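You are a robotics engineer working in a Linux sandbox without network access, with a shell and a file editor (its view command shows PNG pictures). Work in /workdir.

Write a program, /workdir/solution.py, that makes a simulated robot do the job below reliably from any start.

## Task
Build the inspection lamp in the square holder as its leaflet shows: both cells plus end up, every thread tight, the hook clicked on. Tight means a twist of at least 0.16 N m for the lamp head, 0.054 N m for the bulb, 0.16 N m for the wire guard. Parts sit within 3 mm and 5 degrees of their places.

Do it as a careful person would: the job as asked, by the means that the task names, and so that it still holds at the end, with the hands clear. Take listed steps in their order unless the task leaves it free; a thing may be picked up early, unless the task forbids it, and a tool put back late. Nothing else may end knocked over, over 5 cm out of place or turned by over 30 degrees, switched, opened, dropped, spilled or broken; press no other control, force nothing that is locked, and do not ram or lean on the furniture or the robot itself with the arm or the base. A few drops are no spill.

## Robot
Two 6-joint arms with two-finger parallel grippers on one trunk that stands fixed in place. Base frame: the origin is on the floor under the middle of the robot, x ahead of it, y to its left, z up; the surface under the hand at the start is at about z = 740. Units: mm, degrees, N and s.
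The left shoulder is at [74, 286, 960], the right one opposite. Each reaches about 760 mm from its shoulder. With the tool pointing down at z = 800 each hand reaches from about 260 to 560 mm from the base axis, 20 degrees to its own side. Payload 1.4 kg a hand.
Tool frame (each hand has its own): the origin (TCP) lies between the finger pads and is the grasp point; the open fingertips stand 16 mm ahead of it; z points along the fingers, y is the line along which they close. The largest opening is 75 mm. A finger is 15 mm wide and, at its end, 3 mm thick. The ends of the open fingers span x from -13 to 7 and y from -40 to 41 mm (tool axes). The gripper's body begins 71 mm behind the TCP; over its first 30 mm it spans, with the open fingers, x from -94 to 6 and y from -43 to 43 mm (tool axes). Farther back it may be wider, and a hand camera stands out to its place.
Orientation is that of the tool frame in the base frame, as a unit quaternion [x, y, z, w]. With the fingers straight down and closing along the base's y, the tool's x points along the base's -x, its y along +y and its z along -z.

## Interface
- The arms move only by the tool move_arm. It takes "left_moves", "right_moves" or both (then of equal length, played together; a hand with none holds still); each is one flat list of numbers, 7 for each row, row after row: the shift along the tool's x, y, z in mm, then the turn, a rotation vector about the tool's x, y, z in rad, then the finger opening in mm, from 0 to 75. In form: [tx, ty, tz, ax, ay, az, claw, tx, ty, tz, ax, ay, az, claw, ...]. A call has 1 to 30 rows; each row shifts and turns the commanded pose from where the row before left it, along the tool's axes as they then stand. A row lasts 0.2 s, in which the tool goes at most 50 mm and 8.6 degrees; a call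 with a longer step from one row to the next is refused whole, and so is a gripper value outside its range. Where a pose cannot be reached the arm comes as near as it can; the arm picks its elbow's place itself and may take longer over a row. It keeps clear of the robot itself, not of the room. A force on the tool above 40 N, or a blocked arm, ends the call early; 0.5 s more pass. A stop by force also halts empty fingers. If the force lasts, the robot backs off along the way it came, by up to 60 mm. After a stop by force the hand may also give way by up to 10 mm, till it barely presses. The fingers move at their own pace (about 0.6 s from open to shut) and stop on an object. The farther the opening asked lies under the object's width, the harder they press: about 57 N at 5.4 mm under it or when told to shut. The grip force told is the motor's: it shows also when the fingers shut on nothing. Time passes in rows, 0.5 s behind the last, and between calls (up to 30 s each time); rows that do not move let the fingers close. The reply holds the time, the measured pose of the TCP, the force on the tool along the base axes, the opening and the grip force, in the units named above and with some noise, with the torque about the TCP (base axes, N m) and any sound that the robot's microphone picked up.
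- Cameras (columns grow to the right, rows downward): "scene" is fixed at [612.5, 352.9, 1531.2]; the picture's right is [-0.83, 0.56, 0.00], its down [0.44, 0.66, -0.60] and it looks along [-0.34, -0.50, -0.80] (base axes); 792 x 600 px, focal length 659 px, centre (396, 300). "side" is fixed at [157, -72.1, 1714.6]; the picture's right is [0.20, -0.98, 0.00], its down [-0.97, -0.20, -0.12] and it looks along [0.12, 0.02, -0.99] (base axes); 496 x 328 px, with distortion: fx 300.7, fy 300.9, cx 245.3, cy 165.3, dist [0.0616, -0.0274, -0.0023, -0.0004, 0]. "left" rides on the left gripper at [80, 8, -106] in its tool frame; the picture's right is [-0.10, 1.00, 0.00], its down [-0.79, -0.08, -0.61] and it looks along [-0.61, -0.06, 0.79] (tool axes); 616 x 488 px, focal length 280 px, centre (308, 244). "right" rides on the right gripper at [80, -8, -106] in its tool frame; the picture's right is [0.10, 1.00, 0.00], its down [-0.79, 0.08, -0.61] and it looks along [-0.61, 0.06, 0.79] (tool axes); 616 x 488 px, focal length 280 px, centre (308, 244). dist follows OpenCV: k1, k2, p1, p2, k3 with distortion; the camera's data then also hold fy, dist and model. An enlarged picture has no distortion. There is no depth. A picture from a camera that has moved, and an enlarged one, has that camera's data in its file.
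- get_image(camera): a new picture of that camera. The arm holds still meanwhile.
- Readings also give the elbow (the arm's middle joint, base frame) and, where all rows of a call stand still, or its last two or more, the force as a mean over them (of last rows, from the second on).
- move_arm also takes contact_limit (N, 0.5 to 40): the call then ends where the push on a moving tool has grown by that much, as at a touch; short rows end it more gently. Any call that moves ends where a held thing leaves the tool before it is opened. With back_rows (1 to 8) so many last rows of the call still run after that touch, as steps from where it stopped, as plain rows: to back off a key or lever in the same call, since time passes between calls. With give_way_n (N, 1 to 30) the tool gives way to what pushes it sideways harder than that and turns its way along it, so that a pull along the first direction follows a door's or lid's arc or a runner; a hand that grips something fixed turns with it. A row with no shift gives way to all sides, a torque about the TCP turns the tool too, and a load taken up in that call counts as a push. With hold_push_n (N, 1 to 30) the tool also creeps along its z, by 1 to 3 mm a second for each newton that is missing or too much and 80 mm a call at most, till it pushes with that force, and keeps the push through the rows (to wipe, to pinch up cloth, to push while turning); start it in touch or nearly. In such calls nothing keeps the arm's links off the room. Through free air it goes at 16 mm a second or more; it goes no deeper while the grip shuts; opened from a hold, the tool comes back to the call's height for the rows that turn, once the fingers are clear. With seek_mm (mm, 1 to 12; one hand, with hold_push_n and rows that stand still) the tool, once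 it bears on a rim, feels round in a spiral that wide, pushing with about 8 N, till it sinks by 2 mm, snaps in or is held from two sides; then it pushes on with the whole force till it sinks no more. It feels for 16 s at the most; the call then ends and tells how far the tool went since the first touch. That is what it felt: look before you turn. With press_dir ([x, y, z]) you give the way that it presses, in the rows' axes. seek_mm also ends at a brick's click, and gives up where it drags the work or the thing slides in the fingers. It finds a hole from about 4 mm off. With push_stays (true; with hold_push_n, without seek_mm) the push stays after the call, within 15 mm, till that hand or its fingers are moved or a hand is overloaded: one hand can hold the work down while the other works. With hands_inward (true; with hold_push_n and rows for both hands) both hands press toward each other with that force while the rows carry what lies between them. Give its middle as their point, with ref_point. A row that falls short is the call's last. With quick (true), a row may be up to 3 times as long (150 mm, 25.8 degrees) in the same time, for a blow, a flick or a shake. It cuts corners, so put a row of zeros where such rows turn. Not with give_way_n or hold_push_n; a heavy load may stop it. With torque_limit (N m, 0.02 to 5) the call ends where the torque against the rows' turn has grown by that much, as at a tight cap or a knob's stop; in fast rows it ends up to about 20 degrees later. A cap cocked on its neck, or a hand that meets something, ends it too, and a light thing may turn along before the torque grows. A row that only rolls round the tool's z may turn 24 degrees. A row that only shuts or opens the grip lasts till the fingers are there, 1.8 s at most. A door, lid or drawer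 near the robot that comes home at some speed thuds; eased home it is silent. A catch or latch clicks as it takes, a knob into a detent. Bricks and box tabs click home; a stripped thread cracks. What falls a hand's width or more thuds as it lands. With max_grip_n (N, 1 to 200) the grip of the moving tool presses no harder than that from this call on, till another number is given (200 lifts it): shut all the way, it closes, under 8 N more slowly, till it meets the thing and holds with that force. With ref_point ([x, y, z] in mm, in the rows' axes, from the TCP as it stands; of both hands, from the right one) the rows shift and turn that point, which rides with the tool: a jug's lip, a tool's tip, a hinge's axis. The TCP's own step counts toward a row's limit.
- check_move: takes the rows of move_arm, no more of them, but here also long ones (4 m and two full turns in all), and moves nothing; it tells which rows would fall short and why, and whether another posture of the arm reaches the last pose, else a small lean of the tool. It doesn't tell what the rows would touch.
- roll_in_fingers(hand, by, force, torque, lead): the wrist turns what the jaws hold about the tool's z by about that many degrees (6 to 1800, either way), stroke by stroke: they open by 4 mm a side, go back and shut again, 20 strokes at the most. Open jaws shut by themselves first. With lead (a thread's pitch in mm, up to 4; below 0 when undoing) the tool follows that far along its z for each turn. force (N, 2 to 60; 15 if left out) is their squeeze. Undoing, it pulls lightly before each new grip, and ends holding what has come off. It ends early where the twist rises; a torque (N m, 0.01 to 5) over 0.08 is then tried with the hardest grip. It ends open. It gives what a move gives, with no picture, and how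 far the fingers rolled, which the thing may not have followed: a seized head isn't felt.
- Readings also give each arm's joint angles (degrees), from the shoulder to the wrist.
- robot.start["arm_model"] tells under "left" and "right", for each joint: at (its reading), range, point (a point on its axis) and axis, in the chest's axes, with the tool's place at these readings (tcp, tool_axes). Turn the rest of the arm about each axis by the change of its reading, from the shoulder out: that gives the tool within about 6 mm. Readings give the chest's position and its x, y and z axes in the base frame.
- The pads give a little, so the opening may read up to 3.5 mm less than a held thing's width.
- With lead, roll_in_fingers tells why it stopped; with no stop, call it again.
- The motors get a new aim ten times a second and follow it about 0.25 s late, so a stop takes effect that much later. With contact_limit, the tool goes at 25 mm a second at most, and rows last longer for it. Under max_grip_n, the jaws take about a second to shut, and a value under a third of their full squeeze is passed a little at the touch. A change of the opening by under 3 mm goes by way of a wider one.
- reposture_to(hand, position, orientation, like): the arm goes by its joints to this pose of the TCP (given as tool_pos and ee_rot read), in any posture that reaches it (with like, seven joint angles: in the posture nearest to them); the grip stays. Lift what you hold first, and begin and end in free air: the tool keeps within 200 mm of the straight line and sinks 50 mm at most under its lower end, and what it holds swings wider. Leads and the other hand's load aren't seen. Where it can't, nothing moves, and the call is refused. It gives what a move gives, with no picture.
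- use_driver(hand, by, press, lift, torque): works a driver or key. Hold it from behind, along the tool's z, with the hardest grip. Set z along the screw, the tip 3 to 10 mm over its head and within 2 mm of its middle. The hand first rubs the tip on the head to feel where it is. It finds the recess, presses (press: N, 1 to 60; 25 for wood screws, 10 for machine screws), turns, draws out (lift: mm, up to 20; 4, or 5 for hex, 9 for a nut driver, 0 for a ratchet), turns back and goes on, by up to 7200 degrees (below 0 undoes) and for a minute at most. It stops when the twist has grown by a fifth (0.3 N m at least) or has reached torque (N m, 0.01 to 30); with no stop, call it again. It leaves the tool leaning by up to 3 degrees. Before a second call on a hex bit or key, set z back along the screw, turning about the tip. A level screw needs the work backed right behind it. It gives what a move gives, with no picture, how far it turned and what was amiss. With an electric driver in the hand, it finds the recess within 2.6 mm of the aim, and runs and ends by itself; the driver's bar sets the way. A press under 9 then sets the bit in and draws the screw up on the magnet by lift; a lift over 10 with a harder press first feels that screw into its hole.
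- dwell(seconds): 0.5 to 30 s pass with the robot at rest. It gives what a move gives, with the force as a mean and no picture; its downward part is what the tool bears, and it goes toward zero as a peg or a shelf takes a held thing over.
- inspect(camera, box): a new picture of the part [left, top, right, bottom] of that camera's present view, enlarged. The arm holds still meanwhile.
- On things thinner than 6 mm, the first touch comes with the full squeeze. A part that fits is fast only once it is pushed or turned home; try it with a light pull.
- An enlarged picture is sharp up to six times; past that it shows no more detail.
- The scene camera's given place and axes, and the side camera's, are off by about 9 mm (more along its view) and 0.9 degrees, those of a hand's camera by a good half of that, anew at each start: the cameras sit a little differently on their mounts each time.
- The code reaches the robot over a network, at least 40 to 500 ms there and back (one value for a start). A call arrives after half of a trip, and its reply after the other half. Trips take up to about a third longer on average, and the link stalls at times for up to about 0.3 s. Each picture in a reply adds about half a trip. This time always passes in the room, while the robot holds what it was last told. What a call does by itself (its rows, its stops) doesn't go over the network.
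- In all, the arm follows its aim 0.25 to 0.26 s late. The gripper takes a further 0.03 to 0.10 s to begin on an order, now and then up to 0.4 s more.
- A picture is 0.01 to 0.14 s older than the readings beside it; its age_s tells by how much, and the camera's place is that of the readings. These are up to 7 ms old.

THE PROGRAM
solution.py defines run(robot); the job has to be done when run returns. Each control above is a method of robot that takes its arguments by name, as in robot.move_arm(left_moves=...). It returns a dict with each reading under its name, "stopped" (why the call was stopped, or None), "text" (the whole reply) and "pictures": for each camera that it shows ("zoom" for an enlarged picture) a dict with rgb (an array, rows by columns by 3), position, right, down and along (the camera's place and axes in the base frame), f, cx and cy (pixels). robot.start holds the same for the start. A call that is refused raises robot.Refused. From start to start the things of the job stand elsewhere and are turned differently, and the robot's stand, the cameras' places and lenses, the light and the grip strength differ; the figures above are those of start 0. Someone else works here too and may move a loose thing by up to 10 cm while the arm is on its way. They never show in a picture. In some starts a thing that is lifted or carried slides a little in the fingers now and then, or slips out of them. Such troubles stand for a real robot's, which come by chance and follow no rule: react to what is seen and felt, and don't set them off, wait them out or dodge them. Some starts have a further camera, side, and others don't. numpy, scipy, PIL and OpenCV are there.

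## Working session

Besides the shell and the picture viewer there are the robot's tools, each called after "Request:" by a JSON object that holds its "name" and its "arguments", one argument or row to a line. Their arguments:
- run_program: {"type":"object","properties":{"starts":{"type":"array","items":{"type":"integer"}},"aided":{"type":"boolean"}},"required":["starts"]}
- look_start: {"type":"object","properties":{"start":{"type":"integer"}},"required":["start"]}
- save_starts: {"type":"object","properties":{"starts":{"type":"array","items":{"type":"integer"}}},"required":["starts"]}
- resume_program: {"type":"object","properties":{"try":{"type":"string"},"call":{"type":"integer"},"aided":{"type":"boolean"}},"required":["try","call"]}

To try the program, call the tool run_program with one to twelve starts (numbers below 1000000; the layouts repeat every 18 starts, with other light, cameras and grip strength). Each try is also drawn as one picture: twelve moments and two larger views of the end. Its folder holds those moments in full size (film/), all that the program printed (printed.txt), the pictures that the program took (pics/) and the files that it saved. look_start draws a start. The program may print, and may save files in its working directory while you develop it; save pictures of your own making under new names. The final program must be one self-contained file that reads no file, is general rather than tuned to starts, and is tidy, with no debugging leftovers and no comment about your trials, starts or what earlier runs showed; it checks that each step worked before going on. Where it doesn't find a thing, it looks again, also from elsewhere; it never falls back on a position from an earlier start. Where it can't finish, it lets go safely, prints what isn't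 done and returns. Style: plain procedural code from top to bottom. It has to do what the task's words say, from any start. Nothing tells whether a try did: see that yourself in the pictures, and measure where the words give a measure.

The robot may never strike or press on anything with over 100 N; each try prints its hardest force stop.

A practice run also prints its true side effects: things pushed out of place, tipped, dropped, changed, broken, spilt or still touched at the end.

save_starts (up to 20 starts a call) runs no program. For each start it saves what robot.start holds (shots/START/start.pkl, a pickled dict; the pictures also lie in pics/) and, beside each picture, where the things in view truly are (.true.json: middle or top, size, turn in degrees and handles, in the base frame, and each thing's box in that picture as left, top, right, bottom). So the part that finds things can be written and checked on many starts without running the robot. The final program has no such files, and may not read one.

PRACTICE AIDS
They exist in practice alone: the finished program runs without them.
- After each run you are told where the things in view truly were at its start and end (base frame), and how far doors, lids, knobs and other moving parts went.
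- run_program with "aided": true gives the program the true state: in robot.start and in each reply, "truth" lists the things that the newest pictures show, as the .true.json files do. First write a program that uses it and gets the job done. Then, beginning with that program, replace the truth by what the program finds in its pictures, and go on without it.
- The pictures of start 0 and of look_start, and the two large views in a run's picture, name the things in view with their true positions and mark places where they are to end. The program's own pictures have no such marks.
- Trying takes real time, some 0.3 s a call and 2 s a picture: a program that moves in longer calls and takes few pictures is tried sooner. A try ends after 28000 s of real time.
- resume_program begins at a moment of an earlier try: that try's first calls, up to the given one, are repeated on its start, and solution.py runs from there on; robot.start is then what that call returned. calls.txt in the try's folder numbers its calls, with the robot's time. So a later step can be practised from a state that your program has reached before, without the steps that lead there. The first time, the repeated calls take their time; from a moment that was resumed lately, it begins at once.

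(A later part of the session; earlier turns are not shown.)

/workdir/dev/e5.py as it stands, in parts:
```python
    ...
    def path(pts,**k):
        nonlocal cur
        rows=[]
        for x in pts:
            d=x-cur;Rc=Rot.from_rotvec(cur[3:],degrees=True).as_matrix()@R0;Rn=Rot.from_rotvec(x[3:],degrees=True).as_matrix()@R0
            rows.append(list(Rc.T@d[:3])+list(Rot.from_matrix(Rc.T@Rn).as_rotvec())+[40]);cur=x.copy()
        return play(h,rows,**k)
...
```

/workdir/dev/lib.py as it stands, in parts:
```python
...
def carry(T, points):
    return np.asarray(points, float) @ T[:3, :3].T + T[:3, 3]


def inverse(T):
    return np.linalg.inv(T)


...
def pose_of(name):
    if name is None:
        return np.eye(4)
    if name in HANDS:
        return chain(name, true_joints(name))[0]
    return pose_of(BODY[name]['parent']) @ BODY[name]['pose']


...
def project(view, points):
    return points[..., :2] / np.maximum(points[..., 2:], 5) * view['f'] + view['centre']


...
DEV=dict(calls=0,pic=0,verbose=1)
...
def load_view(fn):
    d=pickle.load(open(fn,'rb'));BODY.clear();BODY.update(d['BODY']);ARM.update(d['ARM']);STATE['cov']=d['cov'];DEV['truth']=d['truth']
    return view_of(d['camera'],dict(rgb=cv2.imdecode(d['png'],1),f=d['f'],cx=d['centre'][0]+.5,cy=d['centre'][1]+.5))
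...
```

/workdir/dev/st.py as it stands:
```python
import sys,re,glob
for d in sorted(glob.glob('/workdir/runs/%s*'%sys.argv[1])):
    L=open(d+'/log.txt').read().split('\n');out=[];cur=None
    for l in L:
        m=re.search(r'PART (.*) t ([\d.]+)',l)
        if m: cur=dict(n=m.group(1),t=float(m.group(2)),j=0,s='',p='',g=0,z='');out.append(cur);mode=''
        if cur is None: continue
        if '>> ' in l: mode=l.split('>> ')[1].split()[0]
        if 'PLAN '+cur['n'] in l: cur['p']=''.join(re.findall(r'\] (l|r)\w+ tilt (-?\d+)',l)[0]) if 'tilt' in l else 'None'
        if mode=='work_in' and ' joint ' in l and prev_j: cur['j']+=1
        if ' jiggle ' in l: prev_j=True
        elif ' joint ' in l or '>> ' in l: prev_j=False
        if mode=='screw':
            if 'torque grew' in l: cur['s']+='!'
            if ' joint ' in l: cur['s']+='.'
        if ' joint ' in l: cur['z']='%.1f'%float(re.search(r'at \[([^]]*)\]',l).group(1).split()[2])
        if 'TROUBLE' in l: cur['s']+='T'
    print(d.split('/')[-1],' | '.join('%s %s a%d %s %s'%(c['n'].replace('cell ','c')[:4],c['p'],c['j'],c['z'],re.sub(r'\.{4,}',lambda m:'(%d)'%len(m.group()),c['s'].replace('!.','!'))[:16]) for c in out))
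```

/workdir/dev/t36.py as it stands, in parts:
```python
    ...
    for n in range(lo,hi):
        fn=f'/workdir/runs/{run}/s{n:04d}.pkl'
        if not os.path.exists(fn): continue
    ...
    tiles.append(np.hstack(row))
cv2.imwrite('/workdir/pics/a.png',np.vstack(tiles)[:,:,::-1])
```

Request:
{"name": "run_program", "arguments": {
  "starts": [112,113,114,115,116,117,118,119,120,121,122,126],
  "aided": true
}}

```text
start 112: the program ran to its end; ended at 1062 s after 471 calls; force stops 0; side effects: none; picture: runs/033_start112/film.png
truly, at the start (base frame, mm): lamp handle middle [505.0, 115.0, 794.0], turned -39.0 degrees; dry cell middle [439.0, 179.0, 765.0], turned 102.0 degrees; dry cell middle [342.0, 167.0, 765.0], turned -22.0 degrees; reflector middle [385.0, 33.0, 748.0], turned 121.0 degrees; lamp globe middle [577.0, 116.0, 774.0], turned -115.0 degrees; lamp head middle [511.0, 205.0, 758.0], turned -2.0 degrees; bulb middle [580.0, -118.0, 765.0], turned -171.0 degrees; wire guard middle [371.0, -201.0, 783.0], turned 2.0 degrees; swivel hook middle [498.0, -125.0, 767.0], turned 55.0 degrees; black thumb nut middle [515.0, 469.0, 876.0], turned -90.0 degrees; gearbox cover middle [515.0, 530.0, 858.0], turned -90.0 degrees; red scrap tray middle [415.0, 350.0, 752.0], turned -87.0 degrees; stripped gear middle [565.0, 365.0, 754.0], turned -90.0 degrees
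truly, at the end (base frame, mm): lamp handle middle [515.0, -10.0, 799.0], turned 1.0 degrees; dry cell middle [515.0, -10.0, 778.0], turned 77.0 degrees; dry cell middle [515.0, -10.0, 828.0], turned -44.0 degrees; reflector middle [516.0, -10.0, 875.0], turned 130.0 degrees; lamp globe middle [516.0, -10.0, 901.0], turned -127.0 degrees; lamp head middle [515.0, -10.0, 863.0], turned -22.0 degrees; bulb middle [515.0, -10.0, 893.0], turned -137.0 degrees; wire guard middle [515.0, -10.0, 911.0], turned 27.0 degrees; swivel hook middle [515.0, -9.0, 975.0], turned 64.0 degrees; black thumb nut middle [515.0, 469.0, 876.0], turned -90.0 degrees; gearbox cover middle [515.0, 530.0, 858.0], turned -90.0 degrees; red scrap tray middle [415.0, 350.0, 752.0], turned -87.0 degrees; yellow patch lead middle [445.0, -457.0, 743.0]; stripped gear middle [565.0, 365.0, 754.0], turned -90.0 degrees; yellow banana plug middle [591.0, -535.0, 747.0], turned 90.0 degrees; yellow banana plug middle [591.0, -379.0, 747.0], turned 90.0 degrees
 || ['The lamp is built.'] t 1061.5

start 113: the program ran to its end; ended at 980 s after 485 calls; force stops 0; side effects: none; picture: runs/033_start113/film.png
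truly, at the start (base frame, mm): lamp handle middle [553.0, -60.0, 794.0], turned 105.0 degrees; dry cell middle [528.0, 260.0, 765.0], turned -35.0 degrees; dry cell middle [477.0, 81.0, 765.0], turned 101.0 degrees; reflector middle [457.0, 211.0, 748.0], turned 93.0 degrees; lamp globe middle [364.0, -57.0, 774.0], turned 55.0 degrees; lamp head middle [540.0, 11.0, 758.0], turned -91.0 degrees; bulb middle [297.0, -28.0, 765.0], turned -23.0 degrees; wire guard middle [552.0, -140.0, 783.0], turned -77.0 degrees; swivel hook middle [346.0, 37.0, 767.0], turned -167.0 degrees; red scrap tray middle [315.0, 350.0, 752.0], turned -87.0 degrees; black thumb nut middle [415.0, 469.0, 876.0], turned -90.0 degrees; yellow banana plug middle [491.0, -379.0, 747.0], turned 90.0 degrees; stripped gear middle [465.0, 365.0, 754.0], turned -90.0 degrees; yellow patch lead middle [345.0, -457.0, 743.0]; gearbox cover middle [415.0, 530.0, 858.0], turned -90.0 degrees
truly, at the end (base frame, mm): lamp handle middle [415.0, -10.0, 799.0], turned 91.0 degrees; dry cell middle [416.0, -10.0, 828.0], turned -69.0 degrees; dry cell middle [416.0, -10.0, 778.0], turned 119.0 degrees; reflector middle [415.0, -10.0, 875.0], turned 62.0 degrees; lamp globe middle [415.0, -10.0, 901.0], turned 54.0 degrees; lamp head middle [415.0, -10.0, 863.0], turned -99.0 degrees; bulb middle [415.0, -10.0, 893.0], turned -6.0 degrees; wire guard middle [415.0, -10.0, 911.0], turned -51.0 degrees; swivel hook middle [415.0, -10.0, 975.0], turned -175.0 degrees; black thumb nut middle [415.0, 469.0, 876.0], turned -90.0 degrees; gearbox cover middle [415.0, 530.0, 858.0], turned -90.0 degrees; yellow patch lead middle [345.0, -457.0, 743.0]; red scrap tray middle [315.0, 350.0, 752.0], turned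 -87.0 degrees; stripped gear middle [465.0, 365.0, 754.0], turned -90.0 degrees; yellow banana plug middle [491.0, -379.0, 747.0], turned 90.0 degrees; yellow banana plug middle [491.0, -535.0, 747.0], turned 90.0 degrees
the guard is not where it was || ['The lamp is built.'] t 980.5

start 114: the program ran to its end; ended at 917 s after 429 calls; force stops 0; side effects: none; picture: runs/033_start114/film.png
truly, at the start (base frame, mm): lamp handle middle [328.0, -26.0, 794.0], turned -160.0 degrees; dry cell middle [553.0, 98.0, 765.0], turned -24.0 degrees; dry cell middle [268.0, 108.0, 765.0], turned 45.0 degrees; reflector middle [382.0, -193.0, 748.0], turned 151.0 degrees; lamp globe middle [485.0, 71.0, 774.0], turned -111.0 degrees; lamp head middle [373.0, 77.0, 758.0], turned 108.0 degrees; bulb middle [534.0, -188.0, 765.0], turned 56.0 degrees; wire guard middle [498.0, -331.0, 783.0], turned 72.0 degrees; swivel hook middle [343.0, -315.0, 767.0], turned 102.0 degrees; red scrap tray middle [315.0, 250.0, 752.0], turned -87.0 degrees; yellow banana plug middle [491.0, -479.0, 747.0], turned 90.0 degrees; black thumb nut middle [415.0, 369.0, 876.0], turned -90.0 degrees; yellow patch lead middle [345.0, -557.0, 743.0]; stripped gear middle [465.0, 265.0, 754.0], turned -90.0 degrees; gearbox cover middle [415.0, 430.0, 858.0], turned -90.0 degrees; lamp leaflet middle [717.0, -92.0, 873.0], turned -86.0 degrees
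truly, at the end (base frame, mm): lamp handle middle [415.0, -110.0, 799.0], turned -179.0 degrees; dry cell middle [415.0, -110.0, 778.0], turned -69.0 degrees; dry cell middle [415.0, -110.0, 828.0], turned 59.0 degrees; reflector middle [415.0, -110.0, 875.0], turned 152.0 degrees; lamp globe middle [415.0, -110.0, 901.0], turned -125.0 degrees; lamp head middle [415.0, -110.0, 863.0], turned 96.0 degrees; bulb middle [415.0, -110.0, 894.0], turned 73.0 degrees; wire guard middle [415.0, -110.0, 911.0], turned 133.0 degrees; swivel hook middle [415.0, -110.0, 975.0], turned 173.0 degrees; gearbox cover middle [415.0, 430.0, 858.0], turned -90.0 degrees; black thumb nut middle [415.0, 369.0, 876.0], turned -90.0 degrees; yellow patch lead middle [345.0, -557.0, 743.0]; yellow banana plug middle [491.0, -479.0, 747.0], turned 90.0 degrees; red scrap tray middle [315.0, 250.0, 752.0], turned -87.0 degrees; yellow banana plug middle [491.0, -635.0, 747.0], turned 90.0 degrees; stripped gear middle [465.0, 265.0, 754.0], turned -90.0 degrees
the cell 1 is not where it was || ['The lamp is built.'] t 917.0

start 115: the program ran to its end; ended at 1100 s after 459 calls; force stops 0; side effects: none; picture: runs/033_start115/film.png
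truly, at the start (base frame, mm): lamp handle middle [417.0, 110.0, 794.0], turned 83.0 degrees; dry cell middle [336.0, 116.0, 765.0], turned 164.0 degrees; dry cell middle [206.0, 20.0, 765.0], turned 28.0 degrees; reflector middle [518.0, -36.0, 748.0], turned -107.0 degrees; lamp globe middle [483.0, -102.0, 774.0], turned 19.0 degrees; lamp head middle [542.0, 193.0, 758.0], turned 48.0 degrees; bulb middle [374.0, 46.0, 765.0], turned -161.0 degrees; wire guard middle [371.0, -218.0, 783.0], turned -75.0 degrees; swivel hook middle [204.0, -203.0, 767.0], turned 37.0 degrees; red scrap tray middle [265.0, 300.0, 752.0], turned -87.0 degrees; black thumb nut middle [365.0, 419.0, 876.0], turned -90.0 degrees; stripped gear middle [415.0, 315.0, 754.0], turned -90.0 degrees; yellow banana plug middle [441.0, -429.0, 747.0], turned 90.0 degrees; gearbox cover middle [365.0, 480.0, 858.0], turned -90.0 degrees; lamp leaflet middle [652.0, -94.0, 873.0], turned -89.0 degrees; yellow patch lead middle [295.0, -507.0, 743.0]
truly, at the end (base frame, mm): lamp handle middle [365.0, -60.0, 799.0], turned 91.0 degrees; dry cell middle [365.0, -61.0, 778.0], turned 140.0 degrees; dry cell middle [366.0, -60.0, 828.0], turned -42.0 degrees; reflector middle [366.0, -60.0, 875.0], turned -80.0 degrees; lamp globe middle [366.0, -59.0, 901.0], turned 22.0 degrees; lamp head middle [365.0, -60.0, 863.0], turned 11.0 degrees; bulb middle [365.0, -60.0, 893.0], turned 169.0 degrees; wire guard middle [365.0, -60.0, 911.0], turned -53.0 degrees; swivel hook middle [365.0, -60.0, 975.0], turned -109.0 degrees; black thumb nut middle [365.0, 419.0, 876.0], turned -90.0 degrees; gearbox cover middle [365.0, 480.0, 858.0], turned -90.0 degrees; yellow patch lead middle [295.0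, -507.0, 743.0]; red scrap tray middle [265.0, 300.0, 752.0], turned -87.0 degrees; yellow banana plug middle [441.0, -429.0, 747.0], turned 90.0 degrees; stripped gear middle [415.0, 315.0, 754.0], turned -90.0 degrees; yellow banana plug middle [441.0, -585.0, 747.0], turned 90.0 degrees
 || ['The lamp is built.'] t 1099.4

start 116: the program ran to its end; ended at 966 s after 485 calls; force stops 0; side effects: none; picture: runs/033_start116/film.png
truly, at the start (base frame, mm): lamp handle middle [608.0, 22.0, 794.0], turned 121.0 degrees; dry cell middle [576.0, 301.0, 765.0], turned 142.0 degrees; dry cell middle [392.0, 151.0, 765.0], turned -137.0 degrees; reflector middle [388.0, 251.0, 748.0], turned 9.0 degrees; lamp globe middle [551.0, -67.0, 774.0], turned 129.0 degrees; lamp head middle [614.0, 115.0, 758.0], turned 149.0 degrees; bulb middle [515.0, 100.0, 770.0], turned 75.0 degrees; wire guard middle [465.0, -70.0, 783.0], turned 72.0 degrees; swivel hook middle [390.0, -105.0, 767.0], turned 133.0 degrees; red scrap tray middle [415.0, 450.0, 752.0], turned -87.0 degrees; yellow patch lead middle [445.0, -357.0, 743.0]; yellow banana plug middle [591.0, -279.0, 747.0], turned 90.0 degrees; stripped gear middle [565.0, 465.0, 754.0], turned -90.0 degrees; black thumb nut middle [515.0, 569.0, 876.0], turned -90.0 degrees
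truly, at the end (base frame, mm): lamp handle middle [515.0, 90.0, 799.0], turned 91.0 degrees; dry cell middle [516.0, 90.0, 828.0], turned 120.0 degrees; dry cell middle [515.0, 90.0, 778.0], turned -136.0 degrees; reflector middle [515.0, 90.0, 875.0], turned 21.0 degrees; lamp globe middle [516.0, 90.0, 901.0], turned 122.0 degrees; lamp head middle [515.0, 90.0, 863.0], turned -156.0 degrees; bulb middle [515.0, 90.0, 893.0], turned 77.0 degrees; wire guard middle [515.0, 90.0, 911.0], turned 110.0 degrees; swivel hook middle [515.0, 90.0, 975.0], turned 160.0 degrees; red scrap tray middle [415.0, 450.0, 752.0], turned -87.0 degrees; black thumb nut middle [515.0, 569.0, 876.0], turned -90.0 degrees; yellow patch lead middle [445.0, -357.0, 743.0]; gearbox cover middle [515.0, 630.0, 858.0], turned -90.0 degrees; stripped gear middle [565.0, 465.0, 754.0], turned -90.0 degrees; yellow banana plug middle [591.0, -435.0, 747.0], turned 90.0 degrees; blue banana plug middle [591.0, -482.0, 747.0], turned 90.0 degrees
the reflector is not where it was || ['The lamp is built.'] t 965.6

start 117: the program ran to its end; ended at 1054 s after 575 calls; force stops 0; side effects: none; picture: runs/033_start117/film.png
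truly, at the start (base frame, mm): lamp handle middle [266.0, -167.0, 794.0], turned 120.0 degrees; dry cell middle [427.0, 319.0, 765.0], turned 114.0 degrees; dry cell middle [411.0, 148.0, 765.0], turned -94.0 degrees; reflector middle [360.0, 187.0, 748.0], turned 93.0 degrees; lamp globe middle [488.0, -53.0, 774.0], turned 54.0 degrees; lamp head middle [362.0, -63.0, 758.0], turned -63.0 degrees; bulb middle [333.0, 52.0, 765.0], turned -117.0 degrees; wire guard middle [356.0, -165.0, 783.0], turned -171.0 degrees; swivel hook middle [510.0, 27.0, 767.0], turned 115.0 degrees; yellow banana plug middle [491.0, -329.0, 747.0], turned 90.0 degrees; red scrap tray middle [315.0, 400.0, 752.0], turned -87.0 degrees; yellow patch lead middle [345.0, -407.0, 743.0]; lamp leaflet middle [682.0, 121.0, 873.0], turned -102.0 degrees; stripped gear middle [465.0, 415.0, 754.0], turned -90.0 degrees; black thumb nut middle [415.0, 519.0, 876.0], turned -90.0 degrees
truly, at the end (base frame, mm): lamp handle middle [415.0, 40.0, 799.0], turned 91.0 degrees; dry cell middle [416.0, 40.0, 828.0], turned 127.0 degrees; dry cell middle [415.0, 40.0, 778.0], turned -100.0 degrees; reflector middle [416.0, 40.0, 875.0], turned 72.0 degrees; lamp globe middle [415.0, 39.0, 901.0], turned 23.0 degrees; lamp head middle [415.0, 40.0, 863.0], turned -76.0 degrees; bulb middle [415.0, 40.0, 894.0], turned -98.0 degrees; wire guard middle [415.0, 40.0, 911.0], turned -159.0 degrees; swivel hook middle [415.0, 40.0, 975.0], turned 179.0 degrees; black thumb nut middle [415.0, 519.0, 876.0], turned -90.0 degrees; gearbox cover middle [415.0, 580.0, 858.0], turned -90.0 degrees; yellow patch lead middle [345.0, -407.0, 743.0]; red scrap tray middle [315.0, 400.0, 752.0], turned -87.0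 degrees; yellow banana plug middle [491.0, -485.0, 747.0], turned 90.0 degrees; stripped gear middle [465.0, 415.0, 754.0], turned -90.0 degrees; blue banana plug middle [491.0, -532.0, 747.0], turned 90.0 degrees
the left arm stopped: stopped in row 5 (left hand): the held thing left the tool; the commanded pose is now the measured one || ['The lamp is built.'] t 1053.8

start 118: the program ran to its end; ended at 873 s after 413 calls; force stops 0; side effects: none; picture: runs/033_start118/film.png
truly, at the start (base frame, mm): lamp handle middle [372.0, 10.0, 794.0], turned 3.0 degrees; dry cell middle [521.0, 170.0, 765.0], turned -137.0 degrees; dry cell middle [357.0, 134.0, 765.0], turned 157.0 degrees; reflector middle [294.0, -150.0, 748.0], turned -80.0 degrees; lamp globe middle [510.0, 62.0, 774.0], turned 15.0 degrees; lamp head middle [607.0, 127.0, 758.0], turned 135.0 degrees; bulb middle [456.0, -112.0, 765.0], turned -26.0 degrees; wire guard middle [532.0, -189.0, 783.0], turned -6.0 degrees; swivel hook middle [394.0, 60.0, 767.0], turned 3.0 degrees; red scrap tray middle [365.0, 350.0, 752.0], turned -87.0 degrees; black thumb nut middle [465.0, 469.0, 876.0], turned -90.0 degrees; stripped gear middle [515.0, 365.0, 754.0], turned -90.0 degrees; gearbox cover middle [465.0, 530.0, 858.0], turned -90.0 degrees; yellow banana plug middle [541.0, -379.0, 747.0], turned 90.0 degrees; yellow patch lead middle [395.0, -457.0, 743.0]
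truly, at the end (base frame, mm): lamp handle middle [465.0, -10.0, 799.0], turned 1.0 degrees; dry cell middle [465.0, -10.0, 778.0], turned -158.0 degrees; dry cell middle [466.0, -10.0, 828.0], turned 151.0 degrees; reflector middle [466.0, -9.0, 875.0], turned -4.0 degrees; lamp globe middle [466.0, -10.0, 901.0], turned 55.0 degrees; lamp head middle [465.0, -10.0, 863.0], turned 117.0 degrees; bulb middle [465.0, -10.0, 893.0], turned -46.0 degrees; wire guard middle [465.0, -10.0, 911.0], turned 18.0 degrees; swivel hook middle [465.0, -10.0, 975.0], turned -9.0 degrees; black thumb nut middle [465.0, 469.0, 876.0], turned -90.0 degrees; gearbox cover middle [465.0, 530.0, 858.0], turned -90.0 degrees; red scrap tray middle [365.0, 350.0, 752.0], turned -87.0 degrees; yellow patch lead middle [395.0, -457.0, 743.0]; stripped gear middle [515.0, 365.0, 754.0], turned -90.0 degrees; yellow banana plug middle [541.0, -379.0, 747.0], turned 90.0 degrees; yellow banana plug middle [541.0, -535.0, 747.0], turned 90.0 degrees
 || ['The lamp is built.'] t 872.6

start 119: the program ran to its end; ended at 1292 s after 767 calls; force stops 0; side effects: none; picture: runs/033_start119/film.png
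truly, at the start (base frame, mm): lamp handle middle [344.0, 50.0, 794.0], turned 81.0 degrees; dry cell middle [399.0, 116.0, 765.0], turned 122.0 degrees; dry cell middle [251.0, -2.0, 765.0], turned -85.0 degrees; reflector middle [507.0, -106.0, 748.0], turned -143.0 degrees; lamp globe middle [462.0, -204.0, 774.0], turned -56.0 degrees; lamp head middle [269.0, -120.0, 758.0], turned 99.0 degrees; bulb middle [434.0, -5.0, 765.0], turned -90.0 degrees; wire guard middle [465.0, -307.0, 783.0], turned -47.0 degrees; swivel hook middle [371.0, -193.0, 767.0], turned -63.0 degrees; black thumb nut middle [365.0, 369.0, 876.0], turned -90.0 degrees; gearbox cover middle [365.0, 430.0, 858.0], turned -90.0 degrees; red scrap tray middle [265.0, 250.0, 752.0], turned -87.0 degrees; stripped gear middle [415.0, 265.0, 754.0], turned -90.0 degrees; yellow banana plug middle [441.0, -479.0, 747.0], turned 90.0 degrees; lamp leaflet middle [662.0, -89.0, 873.0], turned -89.0 degrees; gearbox leaflet middle [674.0, 430.0, 873.0], turned -90.0 degrees
truly, at the end (base frame, mm): lamp handle middle [365.0, -110.0, 799.0], turned 91.0 degrees; dry cell middle [366.0, -110.0, 778.0], turned 109.0 degrees; dry cell middle [366.0, -109.0, 828.0], turned -141.0 degrees; reflector middle [365.0, -110.0, 875.0], turned -164.0 degrees; lamp globe middle [366.0, -110.0, 901.0], turned -17.0 degrees; lamp head middle [365.0, -110.0, 863.0], turned 52.0 degrees; bulb middle [365.0, -110.0, 894.0], turned -73.0 degrees; wire guard middle [365.0, -110.0, 911.0], turned -16.0 degrees; swivel hook middle [365.0, -110.0, 975.0], turned -130.0 degrees; gearbox cover middle [365.0, 430.0, 858.0], turned -90.0 degrees; black thumb nut middle [365.0, 369.0, 876.0], turned -90.0 degrees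; yellow patch lead middle [295.0, -557.0, 743.0]; yellow banana plug middle [441.0, -479.0, 747.0], turned 90.0 degrees; red scrap tray middle [265.0, 250.0, 752.0], turned -87.0 degrees; stripped gear middle [415.0, 265.0, 754.0], turned -90.0 degrees; yellow banana plug middle [441.0, -635.0, 747.0], turned 90.0 degrees
the globe is not where it was; the globe is not where it was; the cell 1 is not where it was; the globe cannot be brought to its place || ['The lamp is built.'] t 1291.4

start 120: the program ran to its end; ended at 1076 s after 480 calls; force stops 0; side effects: none; picture: runs/033_start120/film.png
truly, at the start (base frame, mm): lamp handle middle [429.0, 165.0, 794.0], turned -54.0 degrees; dry cell middle [461.0, 328.0, 765.0], turned 108.0 degrees; dry cell middle [364.0, 10.0, 765.0], turned -5.0 degrees; reflector middle [605.0, 6.0, 748.0], turned 179.0 degrees; lamp globe middle [573.0, -72.0, 774.0], turned 41.0 degrees; lamp head middle [587.0, 245.0, 758.0], turned 127.0 degrees; bulb middle [422.0, 229.0, 765.0], turned -72.0 degrees; wire guard middle [532.0, -169.0, 783.0], turned 164.0 degrees; swivel hook middle [432.0, -109.0, 767.0], turned -75.0 degrees; yellow patch lead middle [395.0, -407.0, 743.0]; red scrap tray middle [365.0, 400.0, 752.0], turned -87.0 degrees; stripped gear middle [515.0, 415.0, 754.0], turned -90.0 degrees; black thumb nut middle [465.0, 519.0, 876.0], turned -90.0 degrees; yellow banana plug middle [541.0, -485.0, 747.0], turned 90.0 degrees; blue banana plug middle [541.0, -532.0, 747.0], turned 90.0 degrees; yellow banana plug middle [541.0, -329.0, 747.0], turned 90.0 degrees
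truly, at the end (base frame, mm): lamp handle middle [465.0, 40.0, 799.0], turned -89.0 degrees; dry cell middle [465.0, 40.0, 828.0], turned 38.0 degrees; reflector middle [465.0, 41.0, 875.0], turned -168.0 degrees; lamp globe middle [465.0, 40.0, 901.0], turned 24.0 degrees; lamp head middle [465.0, 40.0, 863.0], turned 102.0 degrees; bulb middle [465.0, 40.0, 894.0], turned -91.0 degrees; wire guard middle [465.0, 40.0, 911.0], turned -172.0 degrees; swivel hook middle [465.0, 40.0, 975.0], turned -112.0 degrees; black thumb nut middle [465.0, 519.0, 876.0], turned -90.0 degrees; gearbox cover middle [465.0, 580.0, 858.0], turned -90.0 degrees; red scrap tray middle [365.0, 400.0, 752.0], turned -87.0 degrees; yellow patch lead middle [395.0, -407.0, 743.0]; stripped gear middle [515.0, 415.0, 754.0], turned -90.0 degrees; yellow banana plug middle [541.0, -485.0, 747.0], turned 90.0 degrees; blue banana plug middle [541.0, -532.0, 747.0], turned 90.0 degrees; yellow banana plug middle [541.0, -329.0, 747.0], turned 90.0 degrees
 || ['The lamp is built.'] t 1076.0

start 121: the program ran to its end; ended at 870 s after 437 calls; force stops 0; side effects: none; picture: runs/033_start121/film.png
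truly, at the start (base frame, mm): lamp handle middle [408.0, -4.0, 794.0], turned -57.0 degrees; dry cell middle [544.0, 125.0, 765.0], turned -53.0 degrees; dry cell middle [404.0, 196.0, 765.0], turned -116.0 degrees; reflector middle [558.0, 60.0, 748.0], turned 101.0 degrees; lamp globe middle [339.0, -104.0, 774.0], turned 177.0 degrees; lamp head middle [258.0, 15.0, 758.0], turned -97.0 degrees; bulb middle [312.0, 257.0, 765.0], turned -23.0 degrees; wire guard middle [505.0, -114.0, 783.0], turned -75.0 degrees; swivel hook middle [260.0, -69.0, 767.0], turned 115.0 degrees; yellow banana plug middle [491.0, -279.0, 747.0], turned 90.0 degrees; yellow patch lead middle [345.0, -357.0, 743.0]; red scrap tray middle [315.0, 450.0, 752.0], turned -87.0 degrees; stripped gear middle [465.0, 465.0, 754.0], turned -90.0 degrees; black thumb nut middle [415.0, 569.0, 876.0], turned -90.0 degrees; yellow banana plug middle [491.0, -435.0, 747.0], turned 90.0 degrees
truly, at the end (base frame, mm): lamp handle middle [415.0, 90.0, 799.0], turned -89.0 degrees; dry cell middle [414.0, 90.0, 828.0], turned -50.0 degrees; dry cell middle [414.0, 90.0, 778.0], turned -132.0 degrees; reflector middle [416.0, 90.0, 875.0], turned 116.0 degrees; lamp globe middle [415.0, 90.0, 901.0], turned 178.0 degrees; lamp head middle [415.0, 90.0, 863.0], turned 154.0 degrees; bulb middle [415.0, 90.0, 894.0], turned -37.0 degrees; wire guard middle [415.0, 90.0, 911.0], turned -49.0 degrees; swivel hook middle [415.0, 90.0, 975.0], turned 81.0 degrees; black thumb nut middle [415.0, 569.0, 876.0], turned -90.0 degrees; red scrap tray middle [315.0, 450.0, 752.0], turned -87.0 degrees; gearbox cover middle [415.0, 630.0, 858.0], turned -90.0 degrees; yellow patch lead middle [345.0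, -357.0, 743.0]; stripped gear middle [465.0, 465.0, 754.0], turned -90.0 degrees; yellow banana plug middle [491.0, -435.0, 747.0], turned 90.0 degrees; blue banana plug middle [491.0, -482.0, 747.0], turned 90.0 degrees
 || ['The lamp is built.'] t 870.1

start 122: the program ran to its end; ended at 851 s after 426 calls; force stops 0; side effects: none; picture: runs/033_start122/film.png
truly, at the start (base frame, mm): lamp handle middle [535.0, -5.0, 794.0], turned -160.0 degrees; dry cell middle [389.0, 124.0, 765.0], turned 171.0 degrees; dry cell middle [495.0, 136.0, 765.0], turned 128.0 degrees; reflector middle [401.0, -81.0, 748.0], turned -158.0 degrees; lamp globe middle [241.0, -155.0, 774.0], turned 168.0 degrees; lamp head middle [476.0, 73.0, 758.0], turned -83.0 degrees; bulb middle [414.0, 219.0, 765.0], turned -133.0 degrees; wire guard middle [529.0, -115.0, 783.0], turned -152.0 degrees; swivel hook middle [327.0, 166.0, 767.0], turned 167.0 degrees; yellow patch lead middle [345.0, -407.0, 743.0]; yellow banana plug middle [491.0, -485.0, 747.0], turned 90.0 degrees; red scrap tray middle [315.0, 400.0, 752.0], turned -87.0 degrees; blue banana plug middle [491.0, -532.0, 747.0], turned 90.0 degrees; yellow banana plug middle [491.0, -329.0, 747.0], turned 90.0 degrees; stripped gear middle [465.0, 415.0, 754.0], turned -90.0 degrees; black thumb nut middle [415.0, 519.0, 876.0], turned -90.0 degrees
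truly, at the end (base frame, mm): lamp handle middle [415.0, 40.0, 799.0], turned -179.0 degrees; dry cell middle [415.0, 40.0, 778.0], turned 147.0 degrees; dry cell middle [415.0, 40.0, 828.0], turned 176.0 degrees; reflector middle [415.0, 40.0, 875.0], turned -158.0 degrees; lamp globe middle [416.0, 39.0, 901.0], turned -129.0 degrees; lamp head middle [415.0, 40.0, 863.0], turned -108.0 degrees; bulb middle [415.0, 40.0, 894.0], turned -152.0 degrees; wire guard middle [415.0, 40.0, 911.0], turned -164.0 degrees; swivel hook middle [415.0, 40.0, 975.0], turned 157.0 degrees; black thumb nut middle [415.0, 519.0, 876.0], turned -90.0 degrees; gearbox cover middle [415.0, 580.0, 858.0], turned -90.0 degrees; red scrap tray middle [315.0, 400.0, 752.0], turned -87.0 degrees; yellow patch lead middle [345.0, -407.0, 743.0]; yellow banana plug middle [491.0, -485.0, 747.0], turned 90.0 degrees; stripped gear middle [465.0, 415.0, 754.0], turned -90.0 degrees; blue banana plug middle [491.0, -532.0, 747.0], turned 90.0 degrees
 || ['The lamp is built.'] t 850.8

start 126: the program ran to its end; ended at 958 s after 449 calls; force stops 0; side effects: none; picture: runs/033_start126/film.png
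truly, at the start (base frame, mm): lamp handle middle [419.0, 105.0, 794.0], turned 10.0 degrees; dry cell middle [286.0, 190.0, 765.0], turned 165.0 degrees; dry cell middle [242.0, -40.0, 765.0], turned 84.0 degrees; reflector middle [446.0, -193.0, 748.0], turned 178.0 degrees; lamp globe middle [230.0, -199.0, 774.0], turned -81.0 degrees; lamp head middle [357.0, -187.0, 758.0], turned 163.0 degrees; bulb middle [369.0, -62.0, 770.0], turned 43.0 degrees; wire guard middle [445.0, 16.0, 783.0], turned -174.0 degrees; swivel hook middle [237.0, -263.0, 767.0], turned 57.0 degrees; yellow banana plug middle [441.0, -429.0, 747.0], turned 90.0 degrees; red scrap tray middle [265.0, 300.0, 752.0], turned -87.0 degrees; yellow patch lead middle [295.0, -507.0, 743.0]; stripped gear middle [415.0, 315.0, 754.0], turned -90.0 degrees; black thumb nut middle [365.0, 419.0, 876.0], turned -90.0 degrees; lamp leaflet middle [659.0, -31.0, 873.0], turned -91.0 degrees; yellow banana plug middle [441.0, -585.0, 747.0], turned 90.0 degrees
truly, at the end (base frame, mm): lamp handle middle [365.0, -60.0, 799.0], turned 1.0 degrees; dry cell middle [365.0, -59.0, 828.0], turned 142.0 degrees; dry cell middle [366.0, -60.0, 778.0], turned 34.0 degrees; reflector middle [366.0, -60.0, 875.0], turned 162.0 degrees; lamp globe middle [366.0, -60.0, 901.0], turned 167.0 degrees; lamp head middle [365.0, -60.0, 863.0], turned -168.0 degrees; bulb middle [365.0, -60.0, 893.0], turned 44.0 degrees; wire guard middle [365.0, -60.0, 911.0], turned -126.0 degrees; swivel hook middle [365.0, -60.0, 975.0], turned 101.0 degrees; black thumb nut middle [365.0, 419.0, 876.0], turned -90.0 degrees; gearbox cover middle [365.0, 480.0, 858.0], turned -90.0 degrees; yellow patch lead middle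 [295.0, -507.0, 743.0]; red scrap tray middle [265.0, 300.0, 752.0], turned -87.0 degrees; yellow banana plug middle [441.0, -429.0, 747.0], turned 90.0 degrees; yellow banana plug middle [441.0, -585.0, 747.0], turned 90.0 degrees; blue banana plug middle [441.0, -632.0, 747.0], turned 90.0 degrees
 || ['The lamp is built.'] t 957.8
```

```bash
cd /workdir; grep "FOUND globe\|TROUBLE\|>> move_aside\|>> set_down\|DONE\|SPOT\|PLAN globe" runs/033_start119/log.txt | cut -c1-150 | awk '!s[substr($0,index($0,"]"),60)]++' | head -50; echo; grep -A12 "TROUBLE the left" runs/033_start117/log.txt | grep -v "   see" | cut -c1-190;  grep "LYING\|RIGHT\|SPOT" runs/033_start117/log.txt | cut -c1-150
```

```text
[112] FOUND globe LYING camera left [582. 112. 759.] | globe[462.0, -204.0] z740.0 t0 y-56.0
[113] >> move_aside ['globe'] t 123.3
[115] TROUBLE the globe is not where it was | globe[462.0, -204.0] z740.0 t0 y-56.0
[208] FOUND globe LYING camera scene [536. 135. 759.] | globe[462.0, -204.0] z740.0 t0 y-56.0
[209] >> move_aside ['globe'] t 236.8
[313] FOUND globe LYING camera left [602. 113. 759.] | globe[462.0, -204.0] z740.0 t0 y-56.0
[314] >> move_aside ['globe'] t 367.0
[339] DONE handle
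[341] TROUBLE the cell 1 is not where it was | cell[451.0, 88.0] z740.0 t0 y124.0 cell[251.0, -2.0] z740.0 t0 y-85.0
[375] DONE cell 1
[399] DONE cell 2
[472] DONE head
[497] DONE reflector
[573] DONE bulb
[573] >> move_aside ['globe'] t 943.4
[573] TROUBLE the globe cannot be brought to its place | globe[462.0, -204.0] z740.0 t0 y-56.0
[632] FOUND globe  camera right [ 471. -208.  740.] | globe[462.0, -204.0] z740.0 t0 y-56.0
[633] PLAN globe [ 471. -207.  740.] -> [ 374. -112.  866.] right tilt 25 pick -7 put 30 swing 30..30 cpu 185
[662] DONE globe
[739] DONE guard
[766] DONE hook

[118] TROUBLE the left arm stopped: stopped in row 5 (left hand): the held thing left the tool; the commanded pose is now the measured one | 
cell 2: the left arm stopped: stopped in row 5 (left hand): the held thing left the tool; the commanded pose is now the measured one
[118] >> empty_hand ['left'] t 200.5
[119] gripped 0.0 11.1
[121] >> find_again ['cell 2'] t 205.5
[121] >> park ['left'] t 205.5
[122] viewpoint scene None True t 208.4 cpu 40
[219] FOUND cell 2 LYING camera left [431. 309. 753.] | cell[443.0, 293.0] z737.0 t90 y33.0 cell[416.0, 40.0] z753.0 t0 y-101.0
[220] RIGHT cell 2 [431. 309. 753.] ('left', -58, -20)
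[229] SPOT cell 2 [474. 183. 739.] [-26.  16.]
```

```bash
cd /workdir/dev; python3 st.py 033 | sed 's/033_start//; s/ a1 / /g' | cut -c1-230
```

```text
112 hand r35 5.2  | c1 r35 78.4  | c2 r25 57.1  | head l30 100.3 (9)!! | refl l25 21.6  | bulb r40 22.6 (9)!! | glob l30 a2 22.0  | guar l35 22.1 (9)!! | hook r35 79.7 
113 hand r25 5.0  | c1 r25 80.6  | c2 l25 57.3  | head l25 99.5 (9)!! | refl l25 a2 22.3  | bulb l25 22.4 (9)!! | glob r40 a2 22.2  | guar r35 a0  T | guar r40 22.1 (9)!! | hook l30 79.2 
114 hand r25 5.1  | c1 r40 a0  T | c1 l25 78.6  | c2 l25 57.1  | head l35 100.4 (9)!! | refl r40 21.9  | bulb r25 22.6 (9)!! | glob r25 22.1  | guar r35 22.1 (9)!! | hook r25 79.5 
115 hand r25 5.0  | c1 r25 79.7  | c2 r25 57.3  | head l25 100.3 (9)!! | refl l35 21.8  | bulb l25 22.3 (9)!! | glob l25 22.2  | guar r35 22.1 (9)!! | hook r25 79.5 
116 hand l35 5.2  | c1 l25 79.3  | c2 l25 57.3  | head l35 99.9 (9)!! | refl l25 a0  T | refl l20 a2 22.4  | bulb l30 22.4 (9)!! | glob l30 21.8  | guar l35 22.1 (9)!! | hook l25 79.2 
117 hand r25 5.1  | c1 r25 78.8  | c2 l25 a0  T | c2 l20 57.2  | head l30 100.4 (9)!! | refl l25 22.0  | bulb l50 22.7 (9)!! | glob l20 22.5  | guar l35 22.1 (9)!! | hook l25 79.5 
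118 hand r25 5.2  | c1 l25 77.0  | c2 l25 57.2  | head l25 100.3 (9)!! | refl l25 22.1  | bulb l25 22.4 (9)!! | glob l50 22.0  | guar r35 22.1 (9)!! | hook l30 79.7 
119 hand l25 a0  T | hand l25 a0  T | hand l25 5.1  | c1 l25 a0  T | c1 r25 79.5  | c2 r25 57.3  | head r45 100.4 (9)!! | refl r25 21.8  | bulb r25 22.6 (9)!! | glob  a0  T | glob r25 22.3  | guar r35 22.0 (9)!! | hook r35 79.5 
120 hand r30 5.1  | c1 l25 79.0  | c2 l25 57.4  | head l25 a2 100.2 (9)!! | refl l35 22.0  | bulb l25 22.4 (9)!! | glob l40 22.0  | guar r35 22.1 (9)!! | hook r30 79.3 
121 hand r25 5.1  | c1 r30 77.7  | c2 r40 57.2  | head r25 100.5 (9)!! | refl r30 21.9  | bulb r30 22.6 (9)!! | glob r25 22.2  | guar r35 22.1 (9)!! | hook r25 79.4 
122 hand r25 5.2  | c1 r20 80.5  | c2 l25 57.4  | head l10 100.3 (9)!! | refl l25 22.0  | bulb l25 22.4 (9)!! | glob l45 a2 22.0  | guar l40 22.2 (9)!! | hook l25 79.6 
126 hand r25 5.1  | c1 r10 78.5  | c2 r25 57.1  | head r25 100.4 (9)!! | refl r30 21.9  | bulb r20 22.6 (9)!! | glob r25 a2 22.3  | guar l35 22.0 (9)!! | hook l25 79.5 
```

```bash
cd /workdir; grep "globe" runs/033_start119/log.txt | grep "see\|FOUND" | head -22 | cut -c1-100 | awk '{printf "%s %s %s %s | ", $1,$2,$3,$5}'; cd dev; export OMP_NUM_THREADS=1 OPENBLAS_NUM_THREADS=1; cat > t39.py <<'E'
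from lib import *
DEV['save']=0;DEV['verbose']=0
run='033_start119';c=(462,-204,774);cand=[]
for n in range(1,105):
    fn=f'/workdir/runs/{run}/s{n:04d}.pkl'
    if not os.path.exists(fn): continue
    v=load_view(fn);p=carry(inverse(pose_of(v['camera'])),c);uv=project(v,p);s=v['f']/p[2]
    if p[2]>20 and (uv>25*s).all() and (uv<v['size']-25*s).all():
        r=int(60*s);u,w=uv.astype(int);im=np.pad(v['rgb'],((r,r),(r,r),(0,0)))[w:w+2*r,u:u+2*r]
        im=cv2.resize(im,(200,200),interpolation=cv2.INTER_CUBIC);cv2.putText(im,f'{n} {s:.1f}',(3,15),0,.5,(255,255,0));cand.append(im)
cand=cand[:18]+[np.zeros((200,200,3),np.uint8)]*18
A=np.vstack([np.hstack(cand[k:k+6]) for k in (0,6,12)])[:,:,::-1]
B=np.hstack([cv2.resize(cv2.imread(f'/workdir/runs/{run}/v{n:04d}.jpg'),(400,310)) for n in (113,209,314)])
cv2.imwrite('/workdir/pics/a.png',np.vstack([A,B]))
E
python3 t39.py
```

```text
[29] see left 0.09 | [29] seen_at globe  | [38] see left 0.11 | [38] seen_at globe  | [49] see right 0.18 | [49] seen_at globe  | [58] see right 0.00 | [58] seen_at globe  | [67] see right 0.15 | [67] seen_at globe  | [76] see right 0.10 | [76] seen_at globe  | [86] see left 0.26 | [86] seen_at globe  | [95] see left 0.00 | [95] seen_at globe  | [104] see scene 0.21 | [104] seen_at globe  | [112] FOUND globe camera | [113] see left 0.67 | [115] see left 0.17 | [126] see scene 0.23 | 
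```

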